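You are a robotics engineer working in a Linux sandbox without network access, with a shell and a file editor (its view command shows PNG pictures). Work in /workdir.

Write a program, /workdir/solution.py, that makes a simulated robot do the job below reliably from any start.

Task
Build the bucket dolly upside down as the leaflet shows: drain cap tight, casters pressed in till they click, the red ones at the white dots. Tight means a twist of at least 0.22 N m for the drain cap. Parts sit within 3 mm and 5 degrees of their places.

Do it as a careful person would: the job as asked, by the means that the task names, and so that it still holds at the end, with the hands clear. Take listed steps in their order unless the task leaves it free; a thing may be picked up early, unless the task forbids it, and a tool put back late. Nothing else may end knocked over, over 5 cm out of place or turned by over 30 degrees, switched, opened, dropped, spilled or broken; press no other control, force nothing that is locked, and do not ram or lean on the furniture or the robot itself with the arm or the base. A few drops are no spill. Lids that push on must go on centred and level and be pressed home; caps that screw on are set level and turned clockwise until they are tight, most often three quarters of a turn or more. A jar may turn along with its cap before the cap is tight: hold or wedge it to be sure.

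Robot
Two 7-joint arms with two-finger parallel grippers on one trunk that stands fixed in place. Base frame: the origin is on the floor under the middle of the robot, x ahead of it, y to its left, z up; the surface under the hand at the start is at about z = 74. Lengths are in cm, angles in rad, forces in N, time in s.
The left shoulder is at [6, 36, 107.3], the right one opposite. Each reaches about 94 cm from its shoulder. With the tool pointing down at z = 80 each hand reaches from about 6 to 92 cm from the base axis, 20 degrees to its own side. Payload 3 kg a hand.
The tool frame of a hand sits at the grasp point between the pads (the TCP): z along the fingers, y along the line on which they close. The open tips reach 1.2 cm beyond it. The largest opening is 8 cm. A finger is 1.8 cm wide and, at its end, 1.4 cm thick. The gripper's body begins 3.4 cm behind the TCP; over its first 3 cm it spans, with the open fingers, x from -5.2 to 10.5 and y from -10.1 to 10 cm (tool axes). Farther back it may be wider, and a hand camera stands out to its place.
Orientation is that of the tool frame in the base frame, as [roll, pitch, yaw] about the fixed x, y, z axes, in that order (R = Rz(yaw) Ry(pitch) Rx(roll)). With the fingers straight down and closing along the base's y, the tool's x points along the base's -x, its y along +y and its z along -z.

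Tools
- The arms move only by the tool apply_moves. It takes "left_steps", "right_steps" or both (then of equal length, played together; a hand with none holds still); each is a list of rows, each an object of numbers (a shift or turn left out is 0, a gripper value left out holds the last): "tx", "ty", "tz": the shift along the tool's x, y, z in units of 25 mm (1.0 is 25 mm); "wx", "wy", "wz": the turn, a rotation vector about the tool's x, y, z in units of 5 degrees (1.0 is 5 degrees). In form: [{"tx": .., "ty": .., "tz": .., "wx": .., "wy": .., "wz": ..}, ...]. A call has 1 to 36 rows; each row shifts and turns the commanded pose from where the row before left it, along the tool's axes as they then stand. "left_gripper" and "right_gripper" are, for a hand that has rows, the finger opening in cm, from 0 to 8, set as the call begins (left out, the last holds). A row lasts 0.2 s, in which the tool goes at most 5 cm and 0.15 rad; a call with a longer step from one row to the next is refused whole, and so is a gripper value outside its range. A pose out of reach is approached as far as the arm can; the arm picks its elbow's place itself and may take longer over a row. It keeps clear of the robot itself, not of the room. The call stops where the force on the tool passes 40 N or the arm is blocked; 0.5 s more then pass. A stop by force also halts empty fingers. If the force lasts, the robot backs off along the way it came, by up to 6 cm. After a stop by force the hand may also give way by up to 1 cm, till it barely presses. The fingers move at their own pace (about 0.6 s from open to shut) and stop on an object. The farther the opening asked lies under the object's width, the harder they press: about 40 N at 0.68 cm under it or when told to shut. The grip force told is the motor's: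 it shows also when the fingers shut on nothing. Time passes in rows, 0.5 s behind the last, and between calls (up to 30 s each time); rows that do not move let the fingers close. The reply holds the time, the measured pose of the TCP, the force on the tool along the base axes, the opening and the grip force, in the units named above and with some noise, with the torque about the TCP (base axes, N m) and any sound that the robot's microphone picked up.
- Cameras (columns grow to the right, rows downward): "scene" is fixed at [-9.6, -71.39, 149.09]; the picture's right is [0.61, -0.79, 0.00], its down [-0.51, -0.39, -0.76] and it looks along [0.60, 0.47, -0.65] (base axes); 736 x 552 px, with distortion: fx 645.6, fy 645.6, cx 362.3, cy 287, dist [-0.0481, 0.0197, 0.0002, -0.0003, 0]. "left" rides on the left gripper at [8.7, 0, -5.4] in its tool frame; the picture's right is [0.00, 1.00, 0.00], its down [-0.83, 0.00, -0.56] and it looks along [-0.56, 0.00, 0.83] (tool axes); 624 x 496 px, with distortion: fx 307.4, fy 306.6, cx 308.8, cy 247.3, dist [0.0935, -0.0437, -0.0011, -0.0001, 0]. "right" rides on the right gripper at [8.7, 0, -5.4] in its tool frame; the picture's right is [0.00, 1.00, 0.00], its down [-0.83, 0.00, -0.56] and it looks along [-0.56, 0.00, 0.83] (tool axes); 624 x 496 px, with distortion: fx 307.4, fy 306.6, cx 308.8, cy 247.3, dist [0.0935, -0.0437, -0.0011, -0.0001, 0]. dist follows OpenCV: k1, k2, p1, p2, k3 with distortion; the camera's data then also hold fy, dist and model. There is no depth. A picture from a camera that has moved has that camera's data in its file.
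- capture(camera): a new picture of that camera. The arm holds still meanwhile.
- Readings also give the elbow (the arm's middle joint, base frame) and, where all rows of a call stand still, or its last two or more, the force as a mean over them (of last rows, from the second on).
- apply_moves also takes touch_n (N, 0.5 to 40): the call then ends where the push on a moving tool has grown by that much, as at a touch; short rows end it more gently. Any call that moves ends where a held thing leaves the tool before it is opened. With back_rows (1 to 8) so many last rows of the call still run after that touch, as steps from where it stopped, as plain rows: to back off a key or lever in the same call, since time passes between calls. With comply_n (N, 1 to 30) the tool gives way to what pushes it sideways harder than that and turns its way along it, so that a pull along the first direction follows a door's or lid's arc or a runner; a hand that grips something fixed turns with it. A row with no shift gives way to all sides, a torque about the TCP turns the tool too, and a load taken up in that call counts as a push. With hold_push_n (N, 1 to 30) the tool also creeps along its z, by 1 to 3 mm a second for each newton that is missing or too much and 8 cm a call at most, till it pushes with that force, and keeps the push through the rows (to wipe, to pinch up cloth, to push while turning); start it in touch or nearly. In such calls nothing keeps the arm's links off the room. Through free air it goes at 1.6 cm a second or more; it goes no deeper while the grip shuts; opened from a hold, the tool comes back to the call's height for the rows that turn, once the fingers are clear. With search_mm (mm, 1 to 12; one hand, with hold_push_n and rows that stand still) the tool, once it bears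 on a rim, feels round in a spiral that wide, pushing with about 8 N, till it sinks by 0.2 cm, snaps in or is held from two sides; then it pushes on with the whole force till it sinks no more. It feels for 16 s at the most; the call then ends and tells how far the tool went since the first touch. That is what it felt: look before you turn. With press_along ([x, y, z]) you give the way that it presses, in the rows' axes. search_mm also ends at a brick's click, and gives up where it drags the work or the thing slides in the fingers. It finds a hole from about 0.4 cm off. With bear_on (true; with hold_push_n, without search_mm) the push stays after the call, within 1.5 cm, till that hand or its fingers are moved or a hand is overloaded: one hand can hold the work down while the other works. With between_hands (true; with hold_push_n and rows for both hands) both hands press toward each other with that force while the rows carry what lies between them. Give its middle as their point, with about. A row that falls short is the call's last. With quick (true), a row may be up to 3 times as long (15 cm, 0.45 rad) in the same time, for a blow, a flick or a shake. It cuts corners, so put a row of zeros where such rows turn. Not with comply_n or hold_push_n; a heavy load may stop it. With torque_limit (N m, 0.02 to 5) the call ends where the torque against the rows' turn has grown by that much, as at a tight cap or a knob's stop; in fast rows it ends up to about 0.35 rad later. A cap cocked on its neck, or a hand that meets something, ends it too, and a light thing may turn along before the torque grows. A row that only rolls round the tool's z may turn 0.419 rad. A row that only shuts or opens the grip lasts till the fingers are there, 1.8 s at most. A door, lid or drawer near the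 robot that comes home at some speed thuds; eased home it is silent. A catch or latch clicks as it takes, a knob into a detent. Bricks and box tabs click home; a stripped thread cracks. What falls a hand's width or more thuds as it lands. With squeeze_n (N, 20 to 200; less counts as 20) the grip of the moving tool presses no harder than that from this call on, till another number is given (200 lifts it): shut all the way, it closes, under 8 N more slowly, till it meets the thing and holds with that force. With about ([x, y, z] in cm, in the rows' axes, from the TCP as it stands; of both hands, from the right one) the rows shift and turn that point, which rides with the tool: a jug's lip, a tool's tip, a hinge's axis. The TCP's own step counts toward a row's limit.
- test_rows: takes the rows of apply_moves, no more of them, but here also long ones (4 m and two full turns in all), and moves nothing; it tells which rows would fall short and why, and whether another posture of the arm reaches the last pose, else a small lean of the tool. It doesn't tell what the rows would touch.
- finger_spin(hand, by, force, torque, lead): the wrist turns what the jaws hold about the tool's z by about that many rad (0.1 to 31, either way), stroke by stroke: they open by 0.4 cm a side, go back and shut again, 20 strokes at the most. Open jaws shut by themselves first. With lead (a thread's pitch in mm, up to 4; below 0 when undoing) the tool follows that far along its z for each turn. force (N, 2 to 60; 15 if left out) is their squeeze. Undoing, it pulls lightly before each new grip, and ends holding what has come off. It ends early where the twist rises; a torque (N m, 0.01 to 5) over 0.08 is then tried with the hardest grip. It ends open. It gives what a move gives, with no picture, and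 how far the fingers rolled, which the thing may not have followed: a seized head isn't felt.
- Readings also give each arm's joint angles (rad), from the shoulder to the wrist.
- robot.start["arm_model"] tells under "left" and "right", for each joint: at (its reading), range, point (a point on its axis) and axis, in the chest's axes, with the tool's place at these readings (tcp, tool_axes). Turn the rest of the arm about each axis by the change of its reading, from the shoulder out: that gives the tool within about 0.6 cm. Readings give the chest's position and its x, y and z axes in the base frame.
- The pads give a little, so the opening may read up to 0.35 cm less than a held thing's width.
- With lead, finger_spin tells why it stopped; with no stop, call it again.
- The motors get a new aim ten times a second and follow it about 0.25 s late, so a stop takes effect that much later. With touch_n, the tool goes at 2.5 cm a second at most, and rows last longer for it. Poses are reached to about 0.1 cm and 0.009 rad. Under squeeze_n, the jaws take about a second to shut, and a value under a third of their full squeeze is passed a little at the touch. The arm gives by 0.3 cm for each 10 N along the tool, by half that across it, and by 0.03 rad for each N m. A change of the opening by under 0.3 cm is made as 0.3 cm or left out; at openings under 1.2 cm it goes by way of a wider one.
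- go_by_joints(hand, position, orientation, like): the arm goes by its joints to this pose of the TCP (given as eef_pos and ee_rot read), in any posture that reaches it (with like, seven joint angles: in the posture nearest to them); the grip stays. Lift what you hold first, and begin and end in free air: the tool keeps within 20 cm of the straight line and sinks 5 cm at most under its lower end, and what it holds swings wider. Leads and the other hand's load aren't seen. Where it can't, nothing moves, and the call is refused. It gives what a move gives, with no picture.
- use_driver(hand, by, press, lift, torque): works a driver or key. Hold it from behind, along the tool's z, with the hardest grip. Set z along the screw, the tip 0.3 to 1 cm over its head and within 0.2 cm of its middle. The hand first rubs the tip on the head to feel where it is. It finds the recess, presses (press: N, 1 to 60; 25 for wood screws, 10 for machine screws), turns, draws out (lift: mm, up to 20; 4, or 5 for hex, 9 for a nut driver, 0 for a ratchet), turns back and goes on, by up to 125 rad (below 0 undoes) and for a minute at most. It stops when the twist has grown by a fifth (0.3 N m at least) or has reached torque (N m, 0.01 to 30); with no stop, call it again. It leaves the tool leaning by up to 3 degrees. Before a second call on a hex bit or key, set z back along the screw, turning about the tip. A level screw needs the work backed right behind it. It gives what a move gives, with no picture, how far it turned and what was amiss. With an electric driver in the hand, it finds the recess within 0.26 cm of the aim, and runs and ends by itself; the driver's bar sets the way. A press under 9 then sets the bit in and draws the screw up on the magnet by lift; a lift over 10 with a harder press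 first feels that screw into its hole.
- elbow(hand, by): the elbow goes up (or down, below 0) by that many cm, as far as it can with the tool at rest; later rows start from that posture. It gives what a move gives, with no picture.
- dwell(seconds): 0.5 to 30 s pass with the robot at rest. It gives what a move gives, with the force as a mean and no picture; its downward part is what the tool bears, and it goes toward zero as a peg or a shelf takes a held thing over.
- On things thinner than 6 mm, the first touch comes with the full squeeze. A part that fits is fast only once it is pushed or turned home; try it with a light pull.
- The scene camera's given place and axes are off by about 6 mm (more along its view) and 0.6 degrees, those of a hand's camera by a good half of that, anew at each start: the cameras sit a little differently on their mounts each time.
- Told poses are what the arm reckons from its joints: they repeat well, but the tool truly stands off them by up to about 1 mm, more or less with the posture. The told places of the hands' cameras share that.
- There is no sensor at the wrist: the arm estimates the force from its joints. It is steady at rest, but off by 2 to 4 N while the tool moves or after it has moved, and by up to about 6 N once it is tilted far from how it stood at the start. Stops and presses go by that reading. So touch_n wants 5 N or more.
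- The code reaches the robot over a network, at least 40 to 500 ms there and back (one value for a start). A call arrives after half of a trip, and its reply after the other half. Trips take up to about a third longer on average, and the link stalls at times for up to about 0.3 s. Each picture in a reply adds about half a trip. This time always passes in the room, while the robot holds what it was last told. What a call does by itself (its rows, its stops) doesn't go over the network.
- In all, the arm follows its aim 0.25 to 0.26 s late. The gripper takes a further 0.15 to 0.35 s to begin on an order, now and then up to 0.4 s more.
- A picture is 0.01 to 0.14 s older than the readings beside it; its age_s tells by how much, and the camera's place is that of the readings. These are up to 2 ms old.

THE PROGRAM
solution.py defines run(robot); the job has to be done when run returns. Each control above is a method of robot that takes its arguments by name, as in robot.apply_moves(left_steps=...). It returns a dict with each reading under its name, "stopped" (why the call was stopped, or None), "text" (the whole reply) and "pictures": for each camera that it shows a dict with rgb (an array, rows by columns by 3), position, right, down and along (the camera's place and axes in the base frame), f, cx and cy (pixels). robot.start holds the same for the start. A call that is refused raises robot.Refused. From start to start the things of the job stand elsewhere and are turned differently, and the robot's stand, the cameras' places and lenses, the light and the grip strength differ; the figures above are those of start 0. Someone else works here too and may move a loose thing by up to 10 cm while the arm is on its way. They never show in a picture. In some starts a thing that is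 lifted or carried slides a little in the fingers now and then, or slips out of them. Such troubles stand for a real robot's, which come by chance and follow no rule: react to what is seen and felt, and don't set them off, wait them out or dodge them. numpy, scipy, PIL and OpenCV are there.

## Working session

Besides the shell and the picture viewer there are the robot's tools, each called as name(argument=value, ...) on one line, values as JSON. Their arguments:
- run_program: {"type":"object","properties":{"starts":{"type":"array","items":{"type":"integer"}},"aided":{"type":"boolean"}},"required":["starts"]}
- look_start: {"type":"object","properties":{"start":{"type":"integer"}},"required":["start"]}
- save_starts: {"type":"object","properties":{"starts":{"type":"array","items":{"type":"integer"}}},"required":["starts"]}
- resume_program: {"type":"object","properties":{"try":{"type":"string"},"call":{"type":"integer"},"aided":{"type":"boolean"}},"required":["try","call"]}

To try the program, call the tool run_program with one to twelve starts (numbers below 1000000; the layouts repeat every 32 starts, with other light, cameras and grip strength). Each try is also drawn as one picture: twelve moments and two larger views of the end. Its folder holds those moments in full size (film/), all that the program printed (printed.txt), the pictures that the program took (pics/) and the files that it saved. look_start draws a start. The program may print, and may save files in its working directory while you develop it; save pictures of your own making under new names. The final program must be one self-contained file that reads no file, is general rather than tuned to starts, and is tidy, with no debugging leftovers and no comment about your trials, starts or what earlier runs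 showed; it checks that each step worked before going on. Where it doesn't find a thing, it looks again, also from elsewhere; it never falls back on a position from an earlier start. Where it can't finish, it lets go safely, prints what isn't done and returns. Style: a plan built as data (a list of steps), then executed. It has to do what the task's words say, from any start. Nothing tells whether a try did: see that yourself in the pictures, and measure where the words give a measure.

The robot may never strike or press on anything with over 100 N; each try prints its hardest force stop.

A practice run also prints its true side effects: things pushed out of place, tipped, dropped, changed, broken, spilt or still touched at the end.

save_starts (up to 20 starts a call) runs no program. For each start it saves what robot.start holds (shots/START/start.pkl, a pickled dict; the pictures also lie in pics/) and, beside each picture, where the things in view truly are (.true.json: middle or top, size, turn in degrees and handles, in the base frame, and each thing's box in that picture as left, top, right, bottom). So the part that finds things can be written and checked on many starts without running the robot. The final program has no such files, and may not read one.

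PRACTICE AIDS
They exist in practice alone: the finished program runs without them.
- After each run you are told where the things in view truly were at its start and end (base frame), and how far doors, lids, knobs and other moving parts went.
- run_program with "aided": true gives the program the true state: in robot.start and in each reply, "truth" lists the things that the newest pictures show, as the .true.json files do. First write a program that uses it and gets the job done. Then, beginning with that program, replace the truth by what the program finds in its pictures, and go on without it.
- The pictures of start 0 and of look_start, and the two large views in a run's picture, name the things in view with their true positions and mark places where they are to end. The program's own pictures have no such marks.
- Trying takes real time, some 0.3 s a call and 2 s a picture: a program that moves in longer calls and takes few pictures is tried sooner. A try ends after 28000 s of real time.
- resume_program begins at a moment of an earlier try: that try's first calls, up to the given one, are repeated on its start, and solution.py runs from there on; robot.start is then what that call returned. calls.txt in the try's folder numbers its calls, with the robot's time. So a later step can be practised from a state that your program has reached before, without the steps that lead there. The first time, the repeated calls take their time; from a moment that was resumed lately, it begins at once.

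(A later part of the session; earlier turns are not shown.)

View /workdir/tmp/a.png

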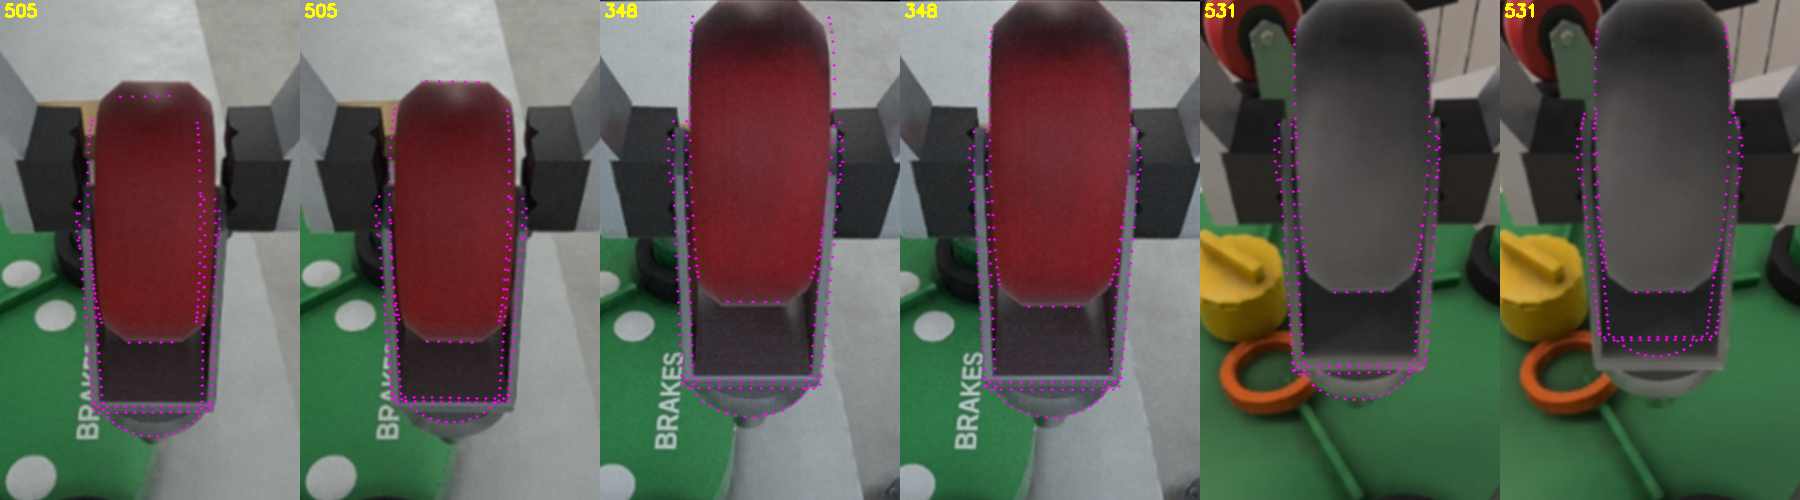

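```bash
cd /workdir; ls; wc -l src/*; cat build.sh; ls runs | tail -5
```

```text
__pycache__
build.sh
dev.py
geo.py
lib0.py
mkexp.sh
pics
runs
shots
solution.py
src
start0
tmp
   224 src/a_geometry.py
   112 src/b_models.py
   258 src/c_vision.py
   341 src/d_search.py
   149 src/e_robot.py
   327 src/f_planning.py
   305 src/g_cell.py
   555 src/h_skills.py
  2271 total
#!/bin/bash
# ./build.sh            final program
# ./build.sh dev [statefile|-] [stop task]   with trace
cd /workdir
cat src/*.py > solution.py
if [ "$1" = dev ]; then
python3 - "$2" "$3" >> solution.py <<'P'
import sys
f=sys.argv[1]
print('RESUME =',repr(open(f,'rb').read()) if f not in('','-') else None); print('STOP =',repr(sys.argv[2]))
P
cat tmp/trace.py >> solution.py
fi
python3 -m pyflakes solution.py 2>/dev/null | head; python3 -m py_compile solution.py
031_start25
031_start26
031_start27
031_start28
031_start29
```

```bash
cd /workdir; cat src/h_skills.py
```

```text
# ------------------------------------------------------------------ taking and setting down

ENTRY, BEYOND = 3.4, 0.15  # a thing comes in this far over its berth, and is aimed this far under it
SQUEEZES = {K_STRAINER: 25}
# A thing that comes down to this height over its seat has found its way in.
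ENTERED = {K_STRAINER: 0.9, K_SLEEVE: 1.1, K_CAP: 1.2, K_GASKET: 2.8, K_BUMPER: 2.42, K_RED: 1.0, K_GREY: 1.0}
EMPTY = 0.25  # fingers that shut further than this hold nothing
HOPS = np.vstack([0 * Z, 0.16 * around(6), 0.33 * around(9)])  # across the fingers' closing, and along it
LONG_HOPS = np.vstack([HOPS[:7] * (1.3, 1.3, 1), [(x, 0, 0) for x in (0.45, -0.45, 0.7, -0.7)], 0.36 * around(8)[[1, 2, 3, 5, 6, 7]] * (1.3, 1, 1),
                       [(x, y, 0) for x in (0.6, -0.6) for y in (0.2, -0.2)]])  # for a caster, which may have swung
# Spreads of a load in the tool's axes: as it was taken, slid along the pads, swung about them, and rolled between them.
FIRM, SLID = (0.08, 0.12, 0.08, 0.015, 0.015, 0.015), (0.6, 0.12, 0.8, 0.015, 0.015, 0.015)
SWUNG, ROLLED = (0.4, 0.12, 0.5, 0.02, 0.15, 0.02), (0.6, 0.15, 0.7, 0.12, 0.15, 0.12)


def marks(thing):
    """A few points of a thing, by which to judge a view of it."""
    return thing.points[::len(thing.points) // 24]


def way_out(tool):
    """The steepest direction along the pads' faces."""
    return unit(Z - tool[2, 1] * tool[:3, 1])


def yielding(tool):
    """The way in which the arm gives to a push from below, being twice as soft along the tool as across it."""
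    return (Z + tool[2, 2] * tool[:3, 2]) / 2


def feel(arm, goal, step, force=7, slack=0.3):
    """Creeps to a pose. A touch ends that if it comes within the slack of the pose, or twice at one place."""
    for _ in range(3):
        before = arm.tool
        if not arm.move(goal, step=step, touch_n=force) or arm.miss(before) < 0.3 or arm.miss(goal) < slack:
            return


def sighted(cell, move):
    """Looks at a thing from over its grasp; tells whether it lies as the move takes it to."""
    arm, thing = move.arm, move.thing
    views = cell.peer(arm, thing.T @ move.grasp, marks(thing), thing, move.wide, 1 + (thing.kind in CASTERS or thing.T[2, 2] < 0.99))
    if thing.berth:
        cell.refit(cell.base, views)
    before = thing.T
    return cell.locate(thing, views) and displacement(thing.kind, before, thing.T) < 0.4


def take(cell, move):
    arm, thing = move.arm, move.thing
    tool = thing.T @ move.grasp
    depth = Relief([thing], cell.table).lift(tool, TIPS, 1.6, move.wide) + 0.5
    entry = shifted(tool, way_out(tool) * np.clip(depth, 1.5, 4.5))
    cell.travel(arm, entry, move.wide)
    arm.settle(entry, 0.1)
    feel(arm, tool, 0.3, 8)
    if arm.miss(tool) > 0.35:
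        arm.failures.append((tool, 3))
        raise Mishap(f"the fingers met something on their way to a {thing.kind.name}")
    arm.settle(tool, 0.12)
    off = (inverse(arm.tool) @ tool)[:3, 3]
    arm.grip(0, SQUEEZES.get(thing.kind, 200))
    if not (-0.45 if move.exact else -0.4 * move.width) < arm.opening - move.width < 0.3:
        arm.failures.append((tool, 1.5))
        arm.grip(move.wide)
        raise Mishap(f"the grasp of a {thing.kind.name} failed")
    cell.things.remove(thing)
    thing.tamped = 0
    arm.load, arm.taken = thing, shifted(inverse(move.grasp), off * (thing.kind not in RINGS, 0, 1))
    arm.inside = arm.taken


def lift(arm):
    """Draws the load gently out of its place."""
    way = arm.held[:3, 2] if arm.held[2, 2] > 0.95 else Z
    arm.load.berth = None
    stopped = arm.move(shifted(arm.tool, 3 * way), step=0.4, touch_n=20)
    if stopped:
        raise Mishap(f"a {arm.load.kind.name} did not come away: {stopped}")


def regard_load(cell, arm, views, in_doubt=False):
    """Notes where a large load has slid or swung between the fingers; a small one finds its way by touch.

    A caster that is held by its axle shows little of a swing, so the plainer accounts of its pose are favoured.
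    """
    kind, others = arm.load.kind, screens(cell.things, arm.held[:3, 3])
    if kind in ROUND:
        return
    if kind in CASTERS and abs(arm.inside[1, 1]) < 0.9:
        accounts = [(arm.inside, ROLLED, 0)]
    else:
        kind, accounts = HEAD_ON.get(kind, kind), [(arm.taken, FIRM, 0.12), (arm.taken, SLID, 0.06), (arm.inside, SWUNG, 0)]
    fits = [refine(kind, arm.tool @ inside, views, spread, others, arm.tool[:3, :3]) for inside, spread, _ in accounts]
    best = np.argmax([found.rating + favour * (0.3 if in_doubt else 1) for found, (_, _, favour) in zip(fits, accounts)])
    if fits[best].rating > DOUBTFUL:
        arm.inside = arm.taken if accounts[best][1] is FIRM else inverse(arm.tool) @ fits[best].T


def aim(cell, move, in_doubt):
    """Looks at the berth and the load from over the berth; gives the tool's pose with the load in place."""
    arm, berth = move.arm, move.berth
    wanted = move.goal @ inverse(move.grasp)
    if berth.host:
        views = cell.peer(arm, plumbed(berth.T @ wanted @ inverse(arm.inside)), berth.T[:3, 3] + 3 * Z + 1.7 * around(12))
        regard_load(cell, arm, views, in_doubt)
        cell.refit(berth.host, views)
    return berth.T @ wanted @ inverse(arm.inside)


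def lower(arm, goal, entered):
    """Lowers the load till it is under a height; while it stands on a rim, it hops a little to each side."""
    closing, caster = unit(goal[:3, 1] * (1, 1, 0)), arm.load.kind in CASTERS
    for hop in (LONG_HOPS if caster else HOPS) @ np.array([np.cross(closing, Z), closing, Z]):
        if hop.any():
            top = raised(arm.tool, 0.6)
            arm.move(top, shifted(goal, hop + (top - goal)[2, 3] * Z), step=0.3)
        feel(arm, shifted(goal, hop), 0.15, slack=entered - goal[2, 3])
        if arm.opening < EMPTY:
            raise Mishap(f"a {arm.load.kind.name} slipped out of the fingers")
        if arm.tool[2, 3] < entered:
            return True
        if caster and abs((arm.tool - goal)[2, 3] - BEYOND - STEM) > 0.45:  # the stem stands on something else than the rim
            break
    return False


def in_hole(cell, arm, berth):
    """Whether the held caster's stem went down its hole and not beside it."""
    regard_load(cell, arm, [arm.look()])
    return np.linalg.norm((arm.held - berth.T)[:3, 3] * (1, 1, 0.7)) < 1.0


def enter(cell, move):
    """Carries the load to its berth and lowers it till it stands there."""
    arm, kind, berth = move.arm, move.thing.kind, move.berth
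    beyond, slack = (BEYOND, ENTERED[kind]) if berth.host else (0.6, 2.0)
    lift(arm)
    for in_doubt in (False, True) + (True,) * (kind in CASTERS):
        goal = aim(cell, move, in_doubt)
        cell.travel(arm, raised(goal, ENTRY))
        arm.settle(raised(goal, ENTRY))
        if lower(arm, raised(goal, -beyond), (berth.T @ move.goal if kind in RINGS else goal)[2, 3] + slack):
            if kind not in CASTERS or not berth.host or in_hole(cell, arm, berth):
                return
        arm.move(raised(arm.tool, 2.5), step=0.5)
    arm.failures.append((goal, 3))
    raise Mishap(f"a {kind.name} does not go into its place")


def ease(arm):
    """Takes the push off the tool."""
    for _ in range(4):
        if arm.force[2] < 4:
            break
        arm.move(shifted(arm.tool, 0.04 * arm.force[2] * yielding(arm.tool)), step=0.3)


def clings(arm, thing):
    """Whether a thing that should have fallen is still seen up at the fingers."""
    return refine(thing.kind, thing.T, [arm.look()], (0.3, 0.3, 0.15, 0.05, 0.05, 0.1)).rating > CONFIRMED / 2


def let_go(cell, arm, opening, falls=False):
    thing, thing.T = arm.load, arm.held
    cell.things.append(thing)
    arm.load = None
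    arm.grip(opening)
    for _ in range(6):
        if not (falls and clings(arm, thing)):
            break
        arm.move(raised(arm.tool, 0.3), arm.tool, arm.tool)
    arm.move(shifted(arm.tool, 3.5 * way_out(arm.tool)), step=0.8)


def set_down(cell, move):
    """Takes the load to a rest on the way."""
    enter(cell, move)
    ease(move.arm)
    let_go(cell, move.arm, move.wide)
    thing = move.thing
    thing.T = despun(thing.kind, move.berth.T, thing.T)
    cell.locate(thing, cell.peer(move.arm, move.berth.T @ move.goal, marks(thing), thing))


def draw_out(cell, move):
    """Draws a thing over the table under the shut fingertips; it is looked for anew afterwards."""
    arm, thing = move.arm, move.thing
    tool, way = thing.T @ move.grasp, (move.berth.T - thing.T)[:3, 3]
    cell.travel(arm, raised(tool, ENTRY), 0)
    arm.settle(raised(tool, ENTRY), 0.1)
    feel(arm, raised(tool, -0.4), 0.1, 6, 0.7)
    arm.failures.append((tool, 2))
    cell.lose(thing)
    pressed = raised(arm.tool, -0.2)
    arm.move(pressed, shifted(pressed, way), step=0.25, touch_n=22)
    arm.move(raised(arm.tool, ENTRY), step=0.5)


def make_safe(cell):
    """Empties the hands: a load goes onto the nearest free place, and one that is gone is noted as lost."""
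    if any(arm.load for arm in cell.arms):
        cell.call("dwell", seconds=1.5)
    for arm in cell.arms:
        if arm.load and arm.opening < EMPTY:
            arm.load.T, arm.load.berth = arm.held, None
            cell.lost.append(arm.load)
            arm.load = None
        elif arm.load and arm.load.berth:
            ease(arm)
            let_go(cell, arm, arm.opening + 1.3)
        elif arm.load:
            put_away(cell, arm)


def put_away(cell, arm):
    relief, opening = Relief(cell.things, cell.table), arm.opening
    reach = apply(pose(R=arm.tool[:3, :3]) @ arm.inside, arm.load.kind.model.points)
    drop = max(-reach[:, 2].min(), relief.lift(pose(R=arm.tool[:3, :3]), TIPS, 0.2, opening + 1.3) - cell.table + 0.2)
    tools = np.array([pose(spot + drop * Z, R @ arm.tool[:3, :3]) for spot in cell.free_spots(relief, np.zeros(3), 0) for R in spins(8)])
    widths = np.full(len(tools), opening)
    costs = stance_costs(arm, tools, widths, widths + 1.3, relief, 3.0) + 0.03 * np.linalg.norm((tools - arm.tool)[:, :3, 3], axis=1)
    goal = tools[costs.argmin()]
    try:
        cell.travel(arm, raised(goal, ENTRY))
    except Mishap:
        goal = raised(arm.tool, goal[2, 3] - arm.tool[2, 3])
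    feel(arm, raised(goal, -1), 0.2)
    let_go(cell, arm, opening + 1.3)


# ------------------------------------------------------------------ mounting

TAMPING = {K_GASKET: 3.5, K_BUMPER: 3.8}  # the opening at which the fingertips meet a ring's wall
TIGHT = 0.22  # N m


def on_seat(thing, seat):
    """Whether a thing stands in a seat or hangs around it, so that it only has to go down."""
    off, upright = (1.3, 0.7) if thing.kind in RINGS else (0.45, 0.96)
    return np.linalg.norm((thing.T - seat.T)[:2, 3]) < off and thing.T[2, 2] > upright


def seated(cell, arm, thing, seat):
    """Looks whether a thing lies level in its seat, in doubt from more sides; notes where it is."""
    kind = thing.kind
    thing.berth = Berth(inverse(cell.base.T) @ stood(thing.T, seat.T[:3, 3]), cell.base)
    thing.T = thing.berth.T
    views = cell.peer(arm, plumbed(raised(arm.tool, -3)), marks(thing), thing)
    for more, least in ((0, CONFIRMED), (2, DOUBTFUL)):
        views += cell.circle(thing.middle, 18, more, thing, [arm]) if more else []
        cell.refit(cell.base, views)
        others = screens(cell.others(thing), thing.middle)
        found = max((refine(kind, raised(thing.T, height), views, (0.3, 0.3, 0.4, 0.15, 0.15, 0.2), others) for height in (0, 1.4)),
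                    key=lambda found: found.rating)
        if found.rating > least and np.linalg.norm(found.middle - thing.middle) < 0.4 and found.T[2, 2] > 0.99:
            return True
    thing.T, thing.berth = despun(kind, found.T, thing.T), None
    if found.rating < CONFIRMED:
        cell.lose(thing)
    return False


def tamp(cell, thing, seat):
    """Presses a thing that hangs in its seat down with the fingertips, one on its high side; tells whether it is home."""
    tools = poking(seat.T[:3, 3] + (thing.kind.model.points[:, 2].max() + 0.15) * Z)
    relief, openings = Relief(cell.others(thing), cell.table), np.full(len(tools), TAMPING.get(thing.kind, 0))
    costs = np.array([stance_costs(arm, tools, openings, openings, relief, 3.0) + 0.02 * arm.miss(seat.T) for arm in cell.arms])
    costs -= 3 * (tools[:, :3, 1] @ unit(thing.T[:3, 2] * (1, 1, 0))) ** 2
    side, best = np.unravel_index(costs.argmin(), costs.shape)
    arm, goal = cell.arms[side], tools[best]
    if costs.min() == np.inf:
        raise Mishap(f"there is no way to press the {thing.kind.name} down")
    thing.tamped += 1
    cell.travel(arm, raised(goal, ENTRY + 0.5), openings[0])
    arm.settle(raised(goal, ENTRY + 0.5))
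    feel(arm, raised(goal, -0.5), 0.15, 22, 0.7)
    arm.move(raised(arm.tool, ENTRY), step=0.8)
    arm.failures.append((goal, 2))
    return seated(cell, arm, thing, seat)


def drop_in(cell, move):
    """Mounts a thing that only has to lie in or around its seat."""
    arm, thing = move.arm, move.thing
    enter(cell, move)
    arm.move(raised(arm.tool, 0.1))
    if thing.kind in RINGS:
        let_go(cell, arm, max(1.25, move.width + 0.45), falls=True)
    else:
        let_go(cell, arm, move.wide)
    return seated(cell, arm, thing, move.berth)


def free_turn(arm, way):
    """How far the wrist can roll the tool about its z, this way round, in rad."""
    angles = np.arange(1, 60) * 0.1
    strains = arm.strain(np.array([arm.tool @ pose(R=R) for R in turn(way * angles[:, None] * Z)]))
    return 0.1 * np.argmax(np.r_[strains, np.inf] > arm.strain(arm.tool) + 1)


def run_down(arm):
    """One stroke clockwise; tells whether a rising torque ended it."""
    rows = [{"wz": 1.0}] * min(36, int(np.degrees(free_turn(arm, 1) - 0.5) / 5))
    return bool(arm.play(rows, hold_push_n=20, torque_limit=0.35))


def tighten(arm):
    """Turns on in small steps under a firm push; tells whether the twist came up to well over what is asked."""
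    for _ in range(4):
        if arm.force[2] < 21:
            arm.move(raised(arm.tool, -0.04 * (25 - arm.force[2])), step=0.3)
    torques = [arm.torque]
    while len(torques) < 8 and torques[-1] - min(torques) < TIGHT + 0.26:
        arm.play([{"wz": 0.3}, {}])
        torques.append(arm.torque)
    arm.play([{"wz": -0.2}, {}])
    return max(torques[-2:]) - arm.torque > TIGHT + 0.11


def regrip(arm, opening):
    """Takes the cap anew, with the wrist wound back."""
    ease(arm)
    here = arm.tool
    arm.grip(opening)
    back = min(free_turn(arm, -1), 3.7)
    arm.play([{"wz": -np.degrees(back) / 5 / 10}] * 10 + [{}] * 2)
    arm.settle(pose(here[:3, 3], here[:3, :3] @ turn(-back * Z)), 0.1)
    arm.grip(0)


def screw_on(cell, move):
    """Sets the cap on and turns it till it is tight; the push on it keeps the base from turning along."""
    arm, thing = move.arm, move.thing
    if not thing.berth:
        enter(cell, move)
    thing.berth = Berth(inverse(cell.base.T) @ arm.held, cell.base)
    tight = False
    for _ in range(12):
        if free_turn(arm, 1) < 2.0:
            regrip(arm, move.wide)
        tight = run_down(arm) and tighten(arm)
        if tight:
            break
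    ease(arm)
    let_go(cell, arm, move.wide)
    return seated(cell, arm, thing, move.berth) and tight


def swivel(cell, arm, seat):
    """Turns a caster about its stem into the yaw of its seat, the way round that the arm has room for."""
    foot, off = np.r_[seat.T[:2, 3], arm.held[2, 3] + 0.15], seat.T[:3, :3].T @ arm.held[:3, 0]
    relief, openings, ways = Relief(cell.things, cell.table), np.full(24, arm.opening), []
    for angle in np.arctan2(off[1], off[0]) % (2 * np.pi) - np.array([0, 2 * np.pi]):
        way = np.array([pose(foot, R @ seat.T[:3, :3]) for R in turn(np.linspace(angle, 0, 24)[:, None] * Z)]) @ inverse(arm.inside)
        cost = stance_costs(arm, way, openings, openings, relief).clip(0, 20).mean() + 0.5 * abs(angle)
        ways.append((cost, way[::-1][::max(1, int(2 / (abs(angle) + 0.1)))][::-1]))
    arm.move(*min(ways, key=lambda way: way[0])[1], step=1.0, touch_n=15)
    feel(arm, seat.T @ inverse(arm.inside), 0.1)


def press_in(cell, move):
    """Sets a caster in, turns it as the leaflet shows and presses it till it clicks."""
    arm, thing, seat, clicks = move.arm, move.thing, move.berth, cell.clicks
    if thing.berth:
        swivel(cell, arm, seat)
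    else:
        enter(cell, move)
    thing.berth = Berth(inverse(cell.base.T) @ stood(arm.held, seat.T[:3, 3] + 0.25 * Z), cell.base)
    if not move.straight or angle_between(arm.held[:3, 0] * (1, 1, 0), seat.T[:3, 0]) > 0.2:
        ease(arm)
        let_go(cell, arm, move.wide)
        return False
    for step in (0.05,) * 9 + (0.25,):
        if cell.clicks > clicks or arm.move(shifted(arm.tool, -5 * step * yielding(arm.tool)), step=step):
            break
    ease(arm)
    let_go(cell, arm, move.wide)
    if cell.clicks == clicks:
        arm.failures.append((thing.T @ move.grasp, np.inf))
        raise Mishap(f"a {thing.kind.name} did not click")
    thing.berth = seat
    return True


# ------------------------------------------------------------------ the job

@dataclass
class Step:
    task: str
    kind: Kind
    seat: np.ndarray  # in the base's frame
    mount: object  # given the cell and a move whose thing is in the hand, it tells whether that is home


TRAILING = turn(-np.pi / 2 * Z)  # the way the leaflet shows the casters turned
PLAN = [
    Step("strainer into the drain", K_STRAINER, pose(3.95 * Z), drop_in),
    Step("gasket over the drain", K_GASKET, pose(PLATE * Z), drop_in),
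    Step("drain cap screwed tight", K_CAP, pose(4.25 * Z), screw_on),
    *(Step(f"bumper over socket {k + 1}", K_BUMPER, pose(SOCKETS[k] + PLATE * Z), drop_in) for k in range(5)),
    *(Step(f"sleeve into socket {k + 1}", K_SLEEVE, pose(SOCKETS[k] + 3.95 * Z), drop_in) for k in range(5)),
    *(Step(f"red caster into socket {k + 1}", K_RED, pose(SOCKETS[k] + 4.55 * Z, TRAILING), press_in) for k in BRAKED),
    *(Step(f"grey caster into socket {k + 1}", K_GREY, pose(SOCKETS[k] + 4.55 * Z, TRAILING), press_in)
      for k in range(5) if k not in BRAKED),
]
TRIES = 18  # moves and mishaps that one step may take


def get_bearings(cell):
    """Finds the base, tunes the cameras on it and finds everything else."""
    views = cell.survey()
    cell.things, cell.base = [], cell.find_floor(K_BASE, views)
    if not cell.base:
        raise Mishap("the base is not to be seen")
    cell.things = [thing for thing in (cell.base, cell.find_leaflet(views)) if thing]
    for arm in cell.arms:
        for distance in (30, 22):
            views += cell.circle(cell.base.T[:3, 3] + PLATE * Z, distance, 3, cell.base, [arm], 9)
        own = [view for view in views if view.hand == arm.side and view.shows(cell.base.points).mean() > 0.4]
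        poses = [refine(K_BASE, cell.base.T, [view], (0.5, 0.5, 0.01, 1e-4, 1e-4, 0.02)).T for view in own]
        cell.base.T, arm.correction = calibrate(BASE, poses, own, arm.correction)
        for view in views:
            if view.hand == arm.side:
                view.correct(arm.correction)
        if min(support(BASE, cell.base.T, [view]) for view in own) < CONFIRMED:
            raise Mishap("the base did not stay where it was")
        arm.offset = arm.offset @ finger_offset(own)
    cell.things = [thing for thing in (cell.base, cell.find_leaflet(views)) if thing]
    for kind in (K_CASTER_RACK, K_SLEEVE_RACK):
        cell.things += filter(None, [cell.find_floor(kind, views[:8])])
    if len(cell.things) < 4:
        raise Mishap("a rack or the leaflet is not to be seen")
    for kind in STOCK:
        cell.take_stock(kind, views[:8] + views[8::3], False)
    cell.seek()
    cell.note_span()
    return True


def cheapest(moves):
    return min((move for move in moves if move.cost < np.inf), key=lambda move: move.cost, default=None)


def move_aside(cell, thing):
    return cheapest([Planner(cell, thing).roundabout(next_seat(cell, thing.kind), 10)])


def is_slotted(cell, thing):
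    """Whether a thing stands in a hole of the base or a rack."""
    return thing.berth or thing.T[2, 2] > 0.95 and thing.T[2, 3] < floor_heights(thing.T[None, :3, 3], cell.things, cell.table)[0] - 0.5


def choose(cell, kind, seat):
    """The next move toward getting a thing of this kind into a seat; whatever lies on the seat comes first."""
    things = [thing for thing in cell.loose if np.linalg.norm((thing.middle - seat.T[:3, 3])[:2]) < 5 and thing.middle[2] > cell.table + PLATE]
    if any(thing.kind is not kind for thing in things):
        return cheapest(filter(None, (move_aside(cell, thing) for thing in things))) or cheapest([Planner(cell, things[0]).dragging()])
    planners = [Planner(cell, thing) for thing in things or cell.loose if thing.kind is kind]
    move = cheapest(planner.direct(seat) for planner in planners)
    if not move or move.cost > HANDLING * (1 + (kind in CASTERS)) and not move.thing.berth:
        move = cheapest(planner.roundabout(seat, 10 * bool(planner.thing.berth)) for planner in planners)
    for thing in [] if move else [planner.thing for planner in planners]:
        near = sorted((other for other in cell.loose if other is not thing), key=lambda other: np.linalg.norm(other.middle - thing.middle))
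        near = [other for other in near if np.linalg.norm([thing.middle, seat.T[:3, 3]] - other.middle, axis=1).min() < 14]
        if not move and near and Planner(cell, thing, ignored=near).roundabout(seat).cost < np.inf:
            move = next(filter(None, (move_aside(cell, other) for other in near)), None)
    return move or cheapest(planner.dragging() for planner in planners if not is_slotted(cell, planner.thing))


def next_seat(cell, kind):
    done = sum(thing.home and thing.kind is kind for thing in cell.things)
    return Berth([step.seat for step in PLAN if step.kind is kind][done], cell.base)


def lay_out(cell):
    """Moves a thing that the mounted parts would shut in to a free place; tells whether there is none such."""
    if cell.lost:
        cell.seek()
    foreseen = [Thing(step.kind, cell.base.T @ step.seat) for step in PLAN]
    for thing in cell.loose:
        earlier = foreseen[:max(i for i, step in enumerate(PLAN) if step.kind is thing.kind)]
        now = Planner(cell, thing)
        later = Planner(cell, thing, [other for other in earlier if other.kind is not thing.kind or thing.kind is K_GREY])
        if later.take.min() > now.take.min() + HANDLING:
            move = now.roundabout(next_seat(cell, thing.kind), 6)
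            if move.cost < np.inf:
                if sighted(cell, move):
                    take(cell, move)
                    set_down(cell, move)
                return False
    return True


def carry_out(cell, step):
    """Makes one move toward the end of a step; tells whether that is reached."""
    for _ in range(2):
        if cell.lost or not any(thing.kind is step.kind for thing in cell.loose):
            cell.seek()
    things, seat = [thing for thing in cell.loose if thing.kind is step.kind], Berth(step.seat, cell.base)
    if not things:
        raise Impasse(f"no {step.kind.name} is to be seen")
    for thing in things:
        if on_seat(thing, seat):
            thing.berth = Berth(inverse(cell.base.T) @ thing.T, cell.base)
            if thing.kind in ROUND and (thing.tamped < 3 or not choose(cell, step.kind, seat)):
                thing.home = tamp(cell, thing, seat)
                return thing.home
    move = choose(cell, step.kind, seat)
    if not move:
        cell.lose(things[0])
        raise Mishap(f"there is no way to take a {step.kind.name}")
    if not sighted(cell, move):
        return False
    if not move.width:
        draw_out(cell, move)
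        return False
    take(cell, move)
    if move.berth is not seat:
        set_down(cell, move)
        return False
    move.thing.home = step.mount(cell, move)
    return move.thing.home


def persist(cell, tries, action, *arguments):
    """Repeats an action, with empty hands each time, till it tells of success; tells whether it did."""
    for _ in range(tries):
        try:
            make_safe(cell)
            if action(cell, *arguments):
                return True
        except Mishap as mishap:
            print(f"Mishap: {mishap}.")
            if isinstance(mishap, Impasse):
                break
    return False


def withdraw(cell):
    for arm in cell.arms:
        cell.park(arm)
    return True


def run(robot):
    cell, undone = Cell(robot), list(PLAN)
    if persist(cell, 3, get_bearings):
        persist(cell, TRIES, lay_out)
        while undone and persist(cell, TRIES, carry_out, undone[0]):
            undone.pop(0)
    persist(cell, 3, withdraw)
    print("Not done: " + "; ".join(step.task for step in undone) if undone else "The dolly is built.")
```

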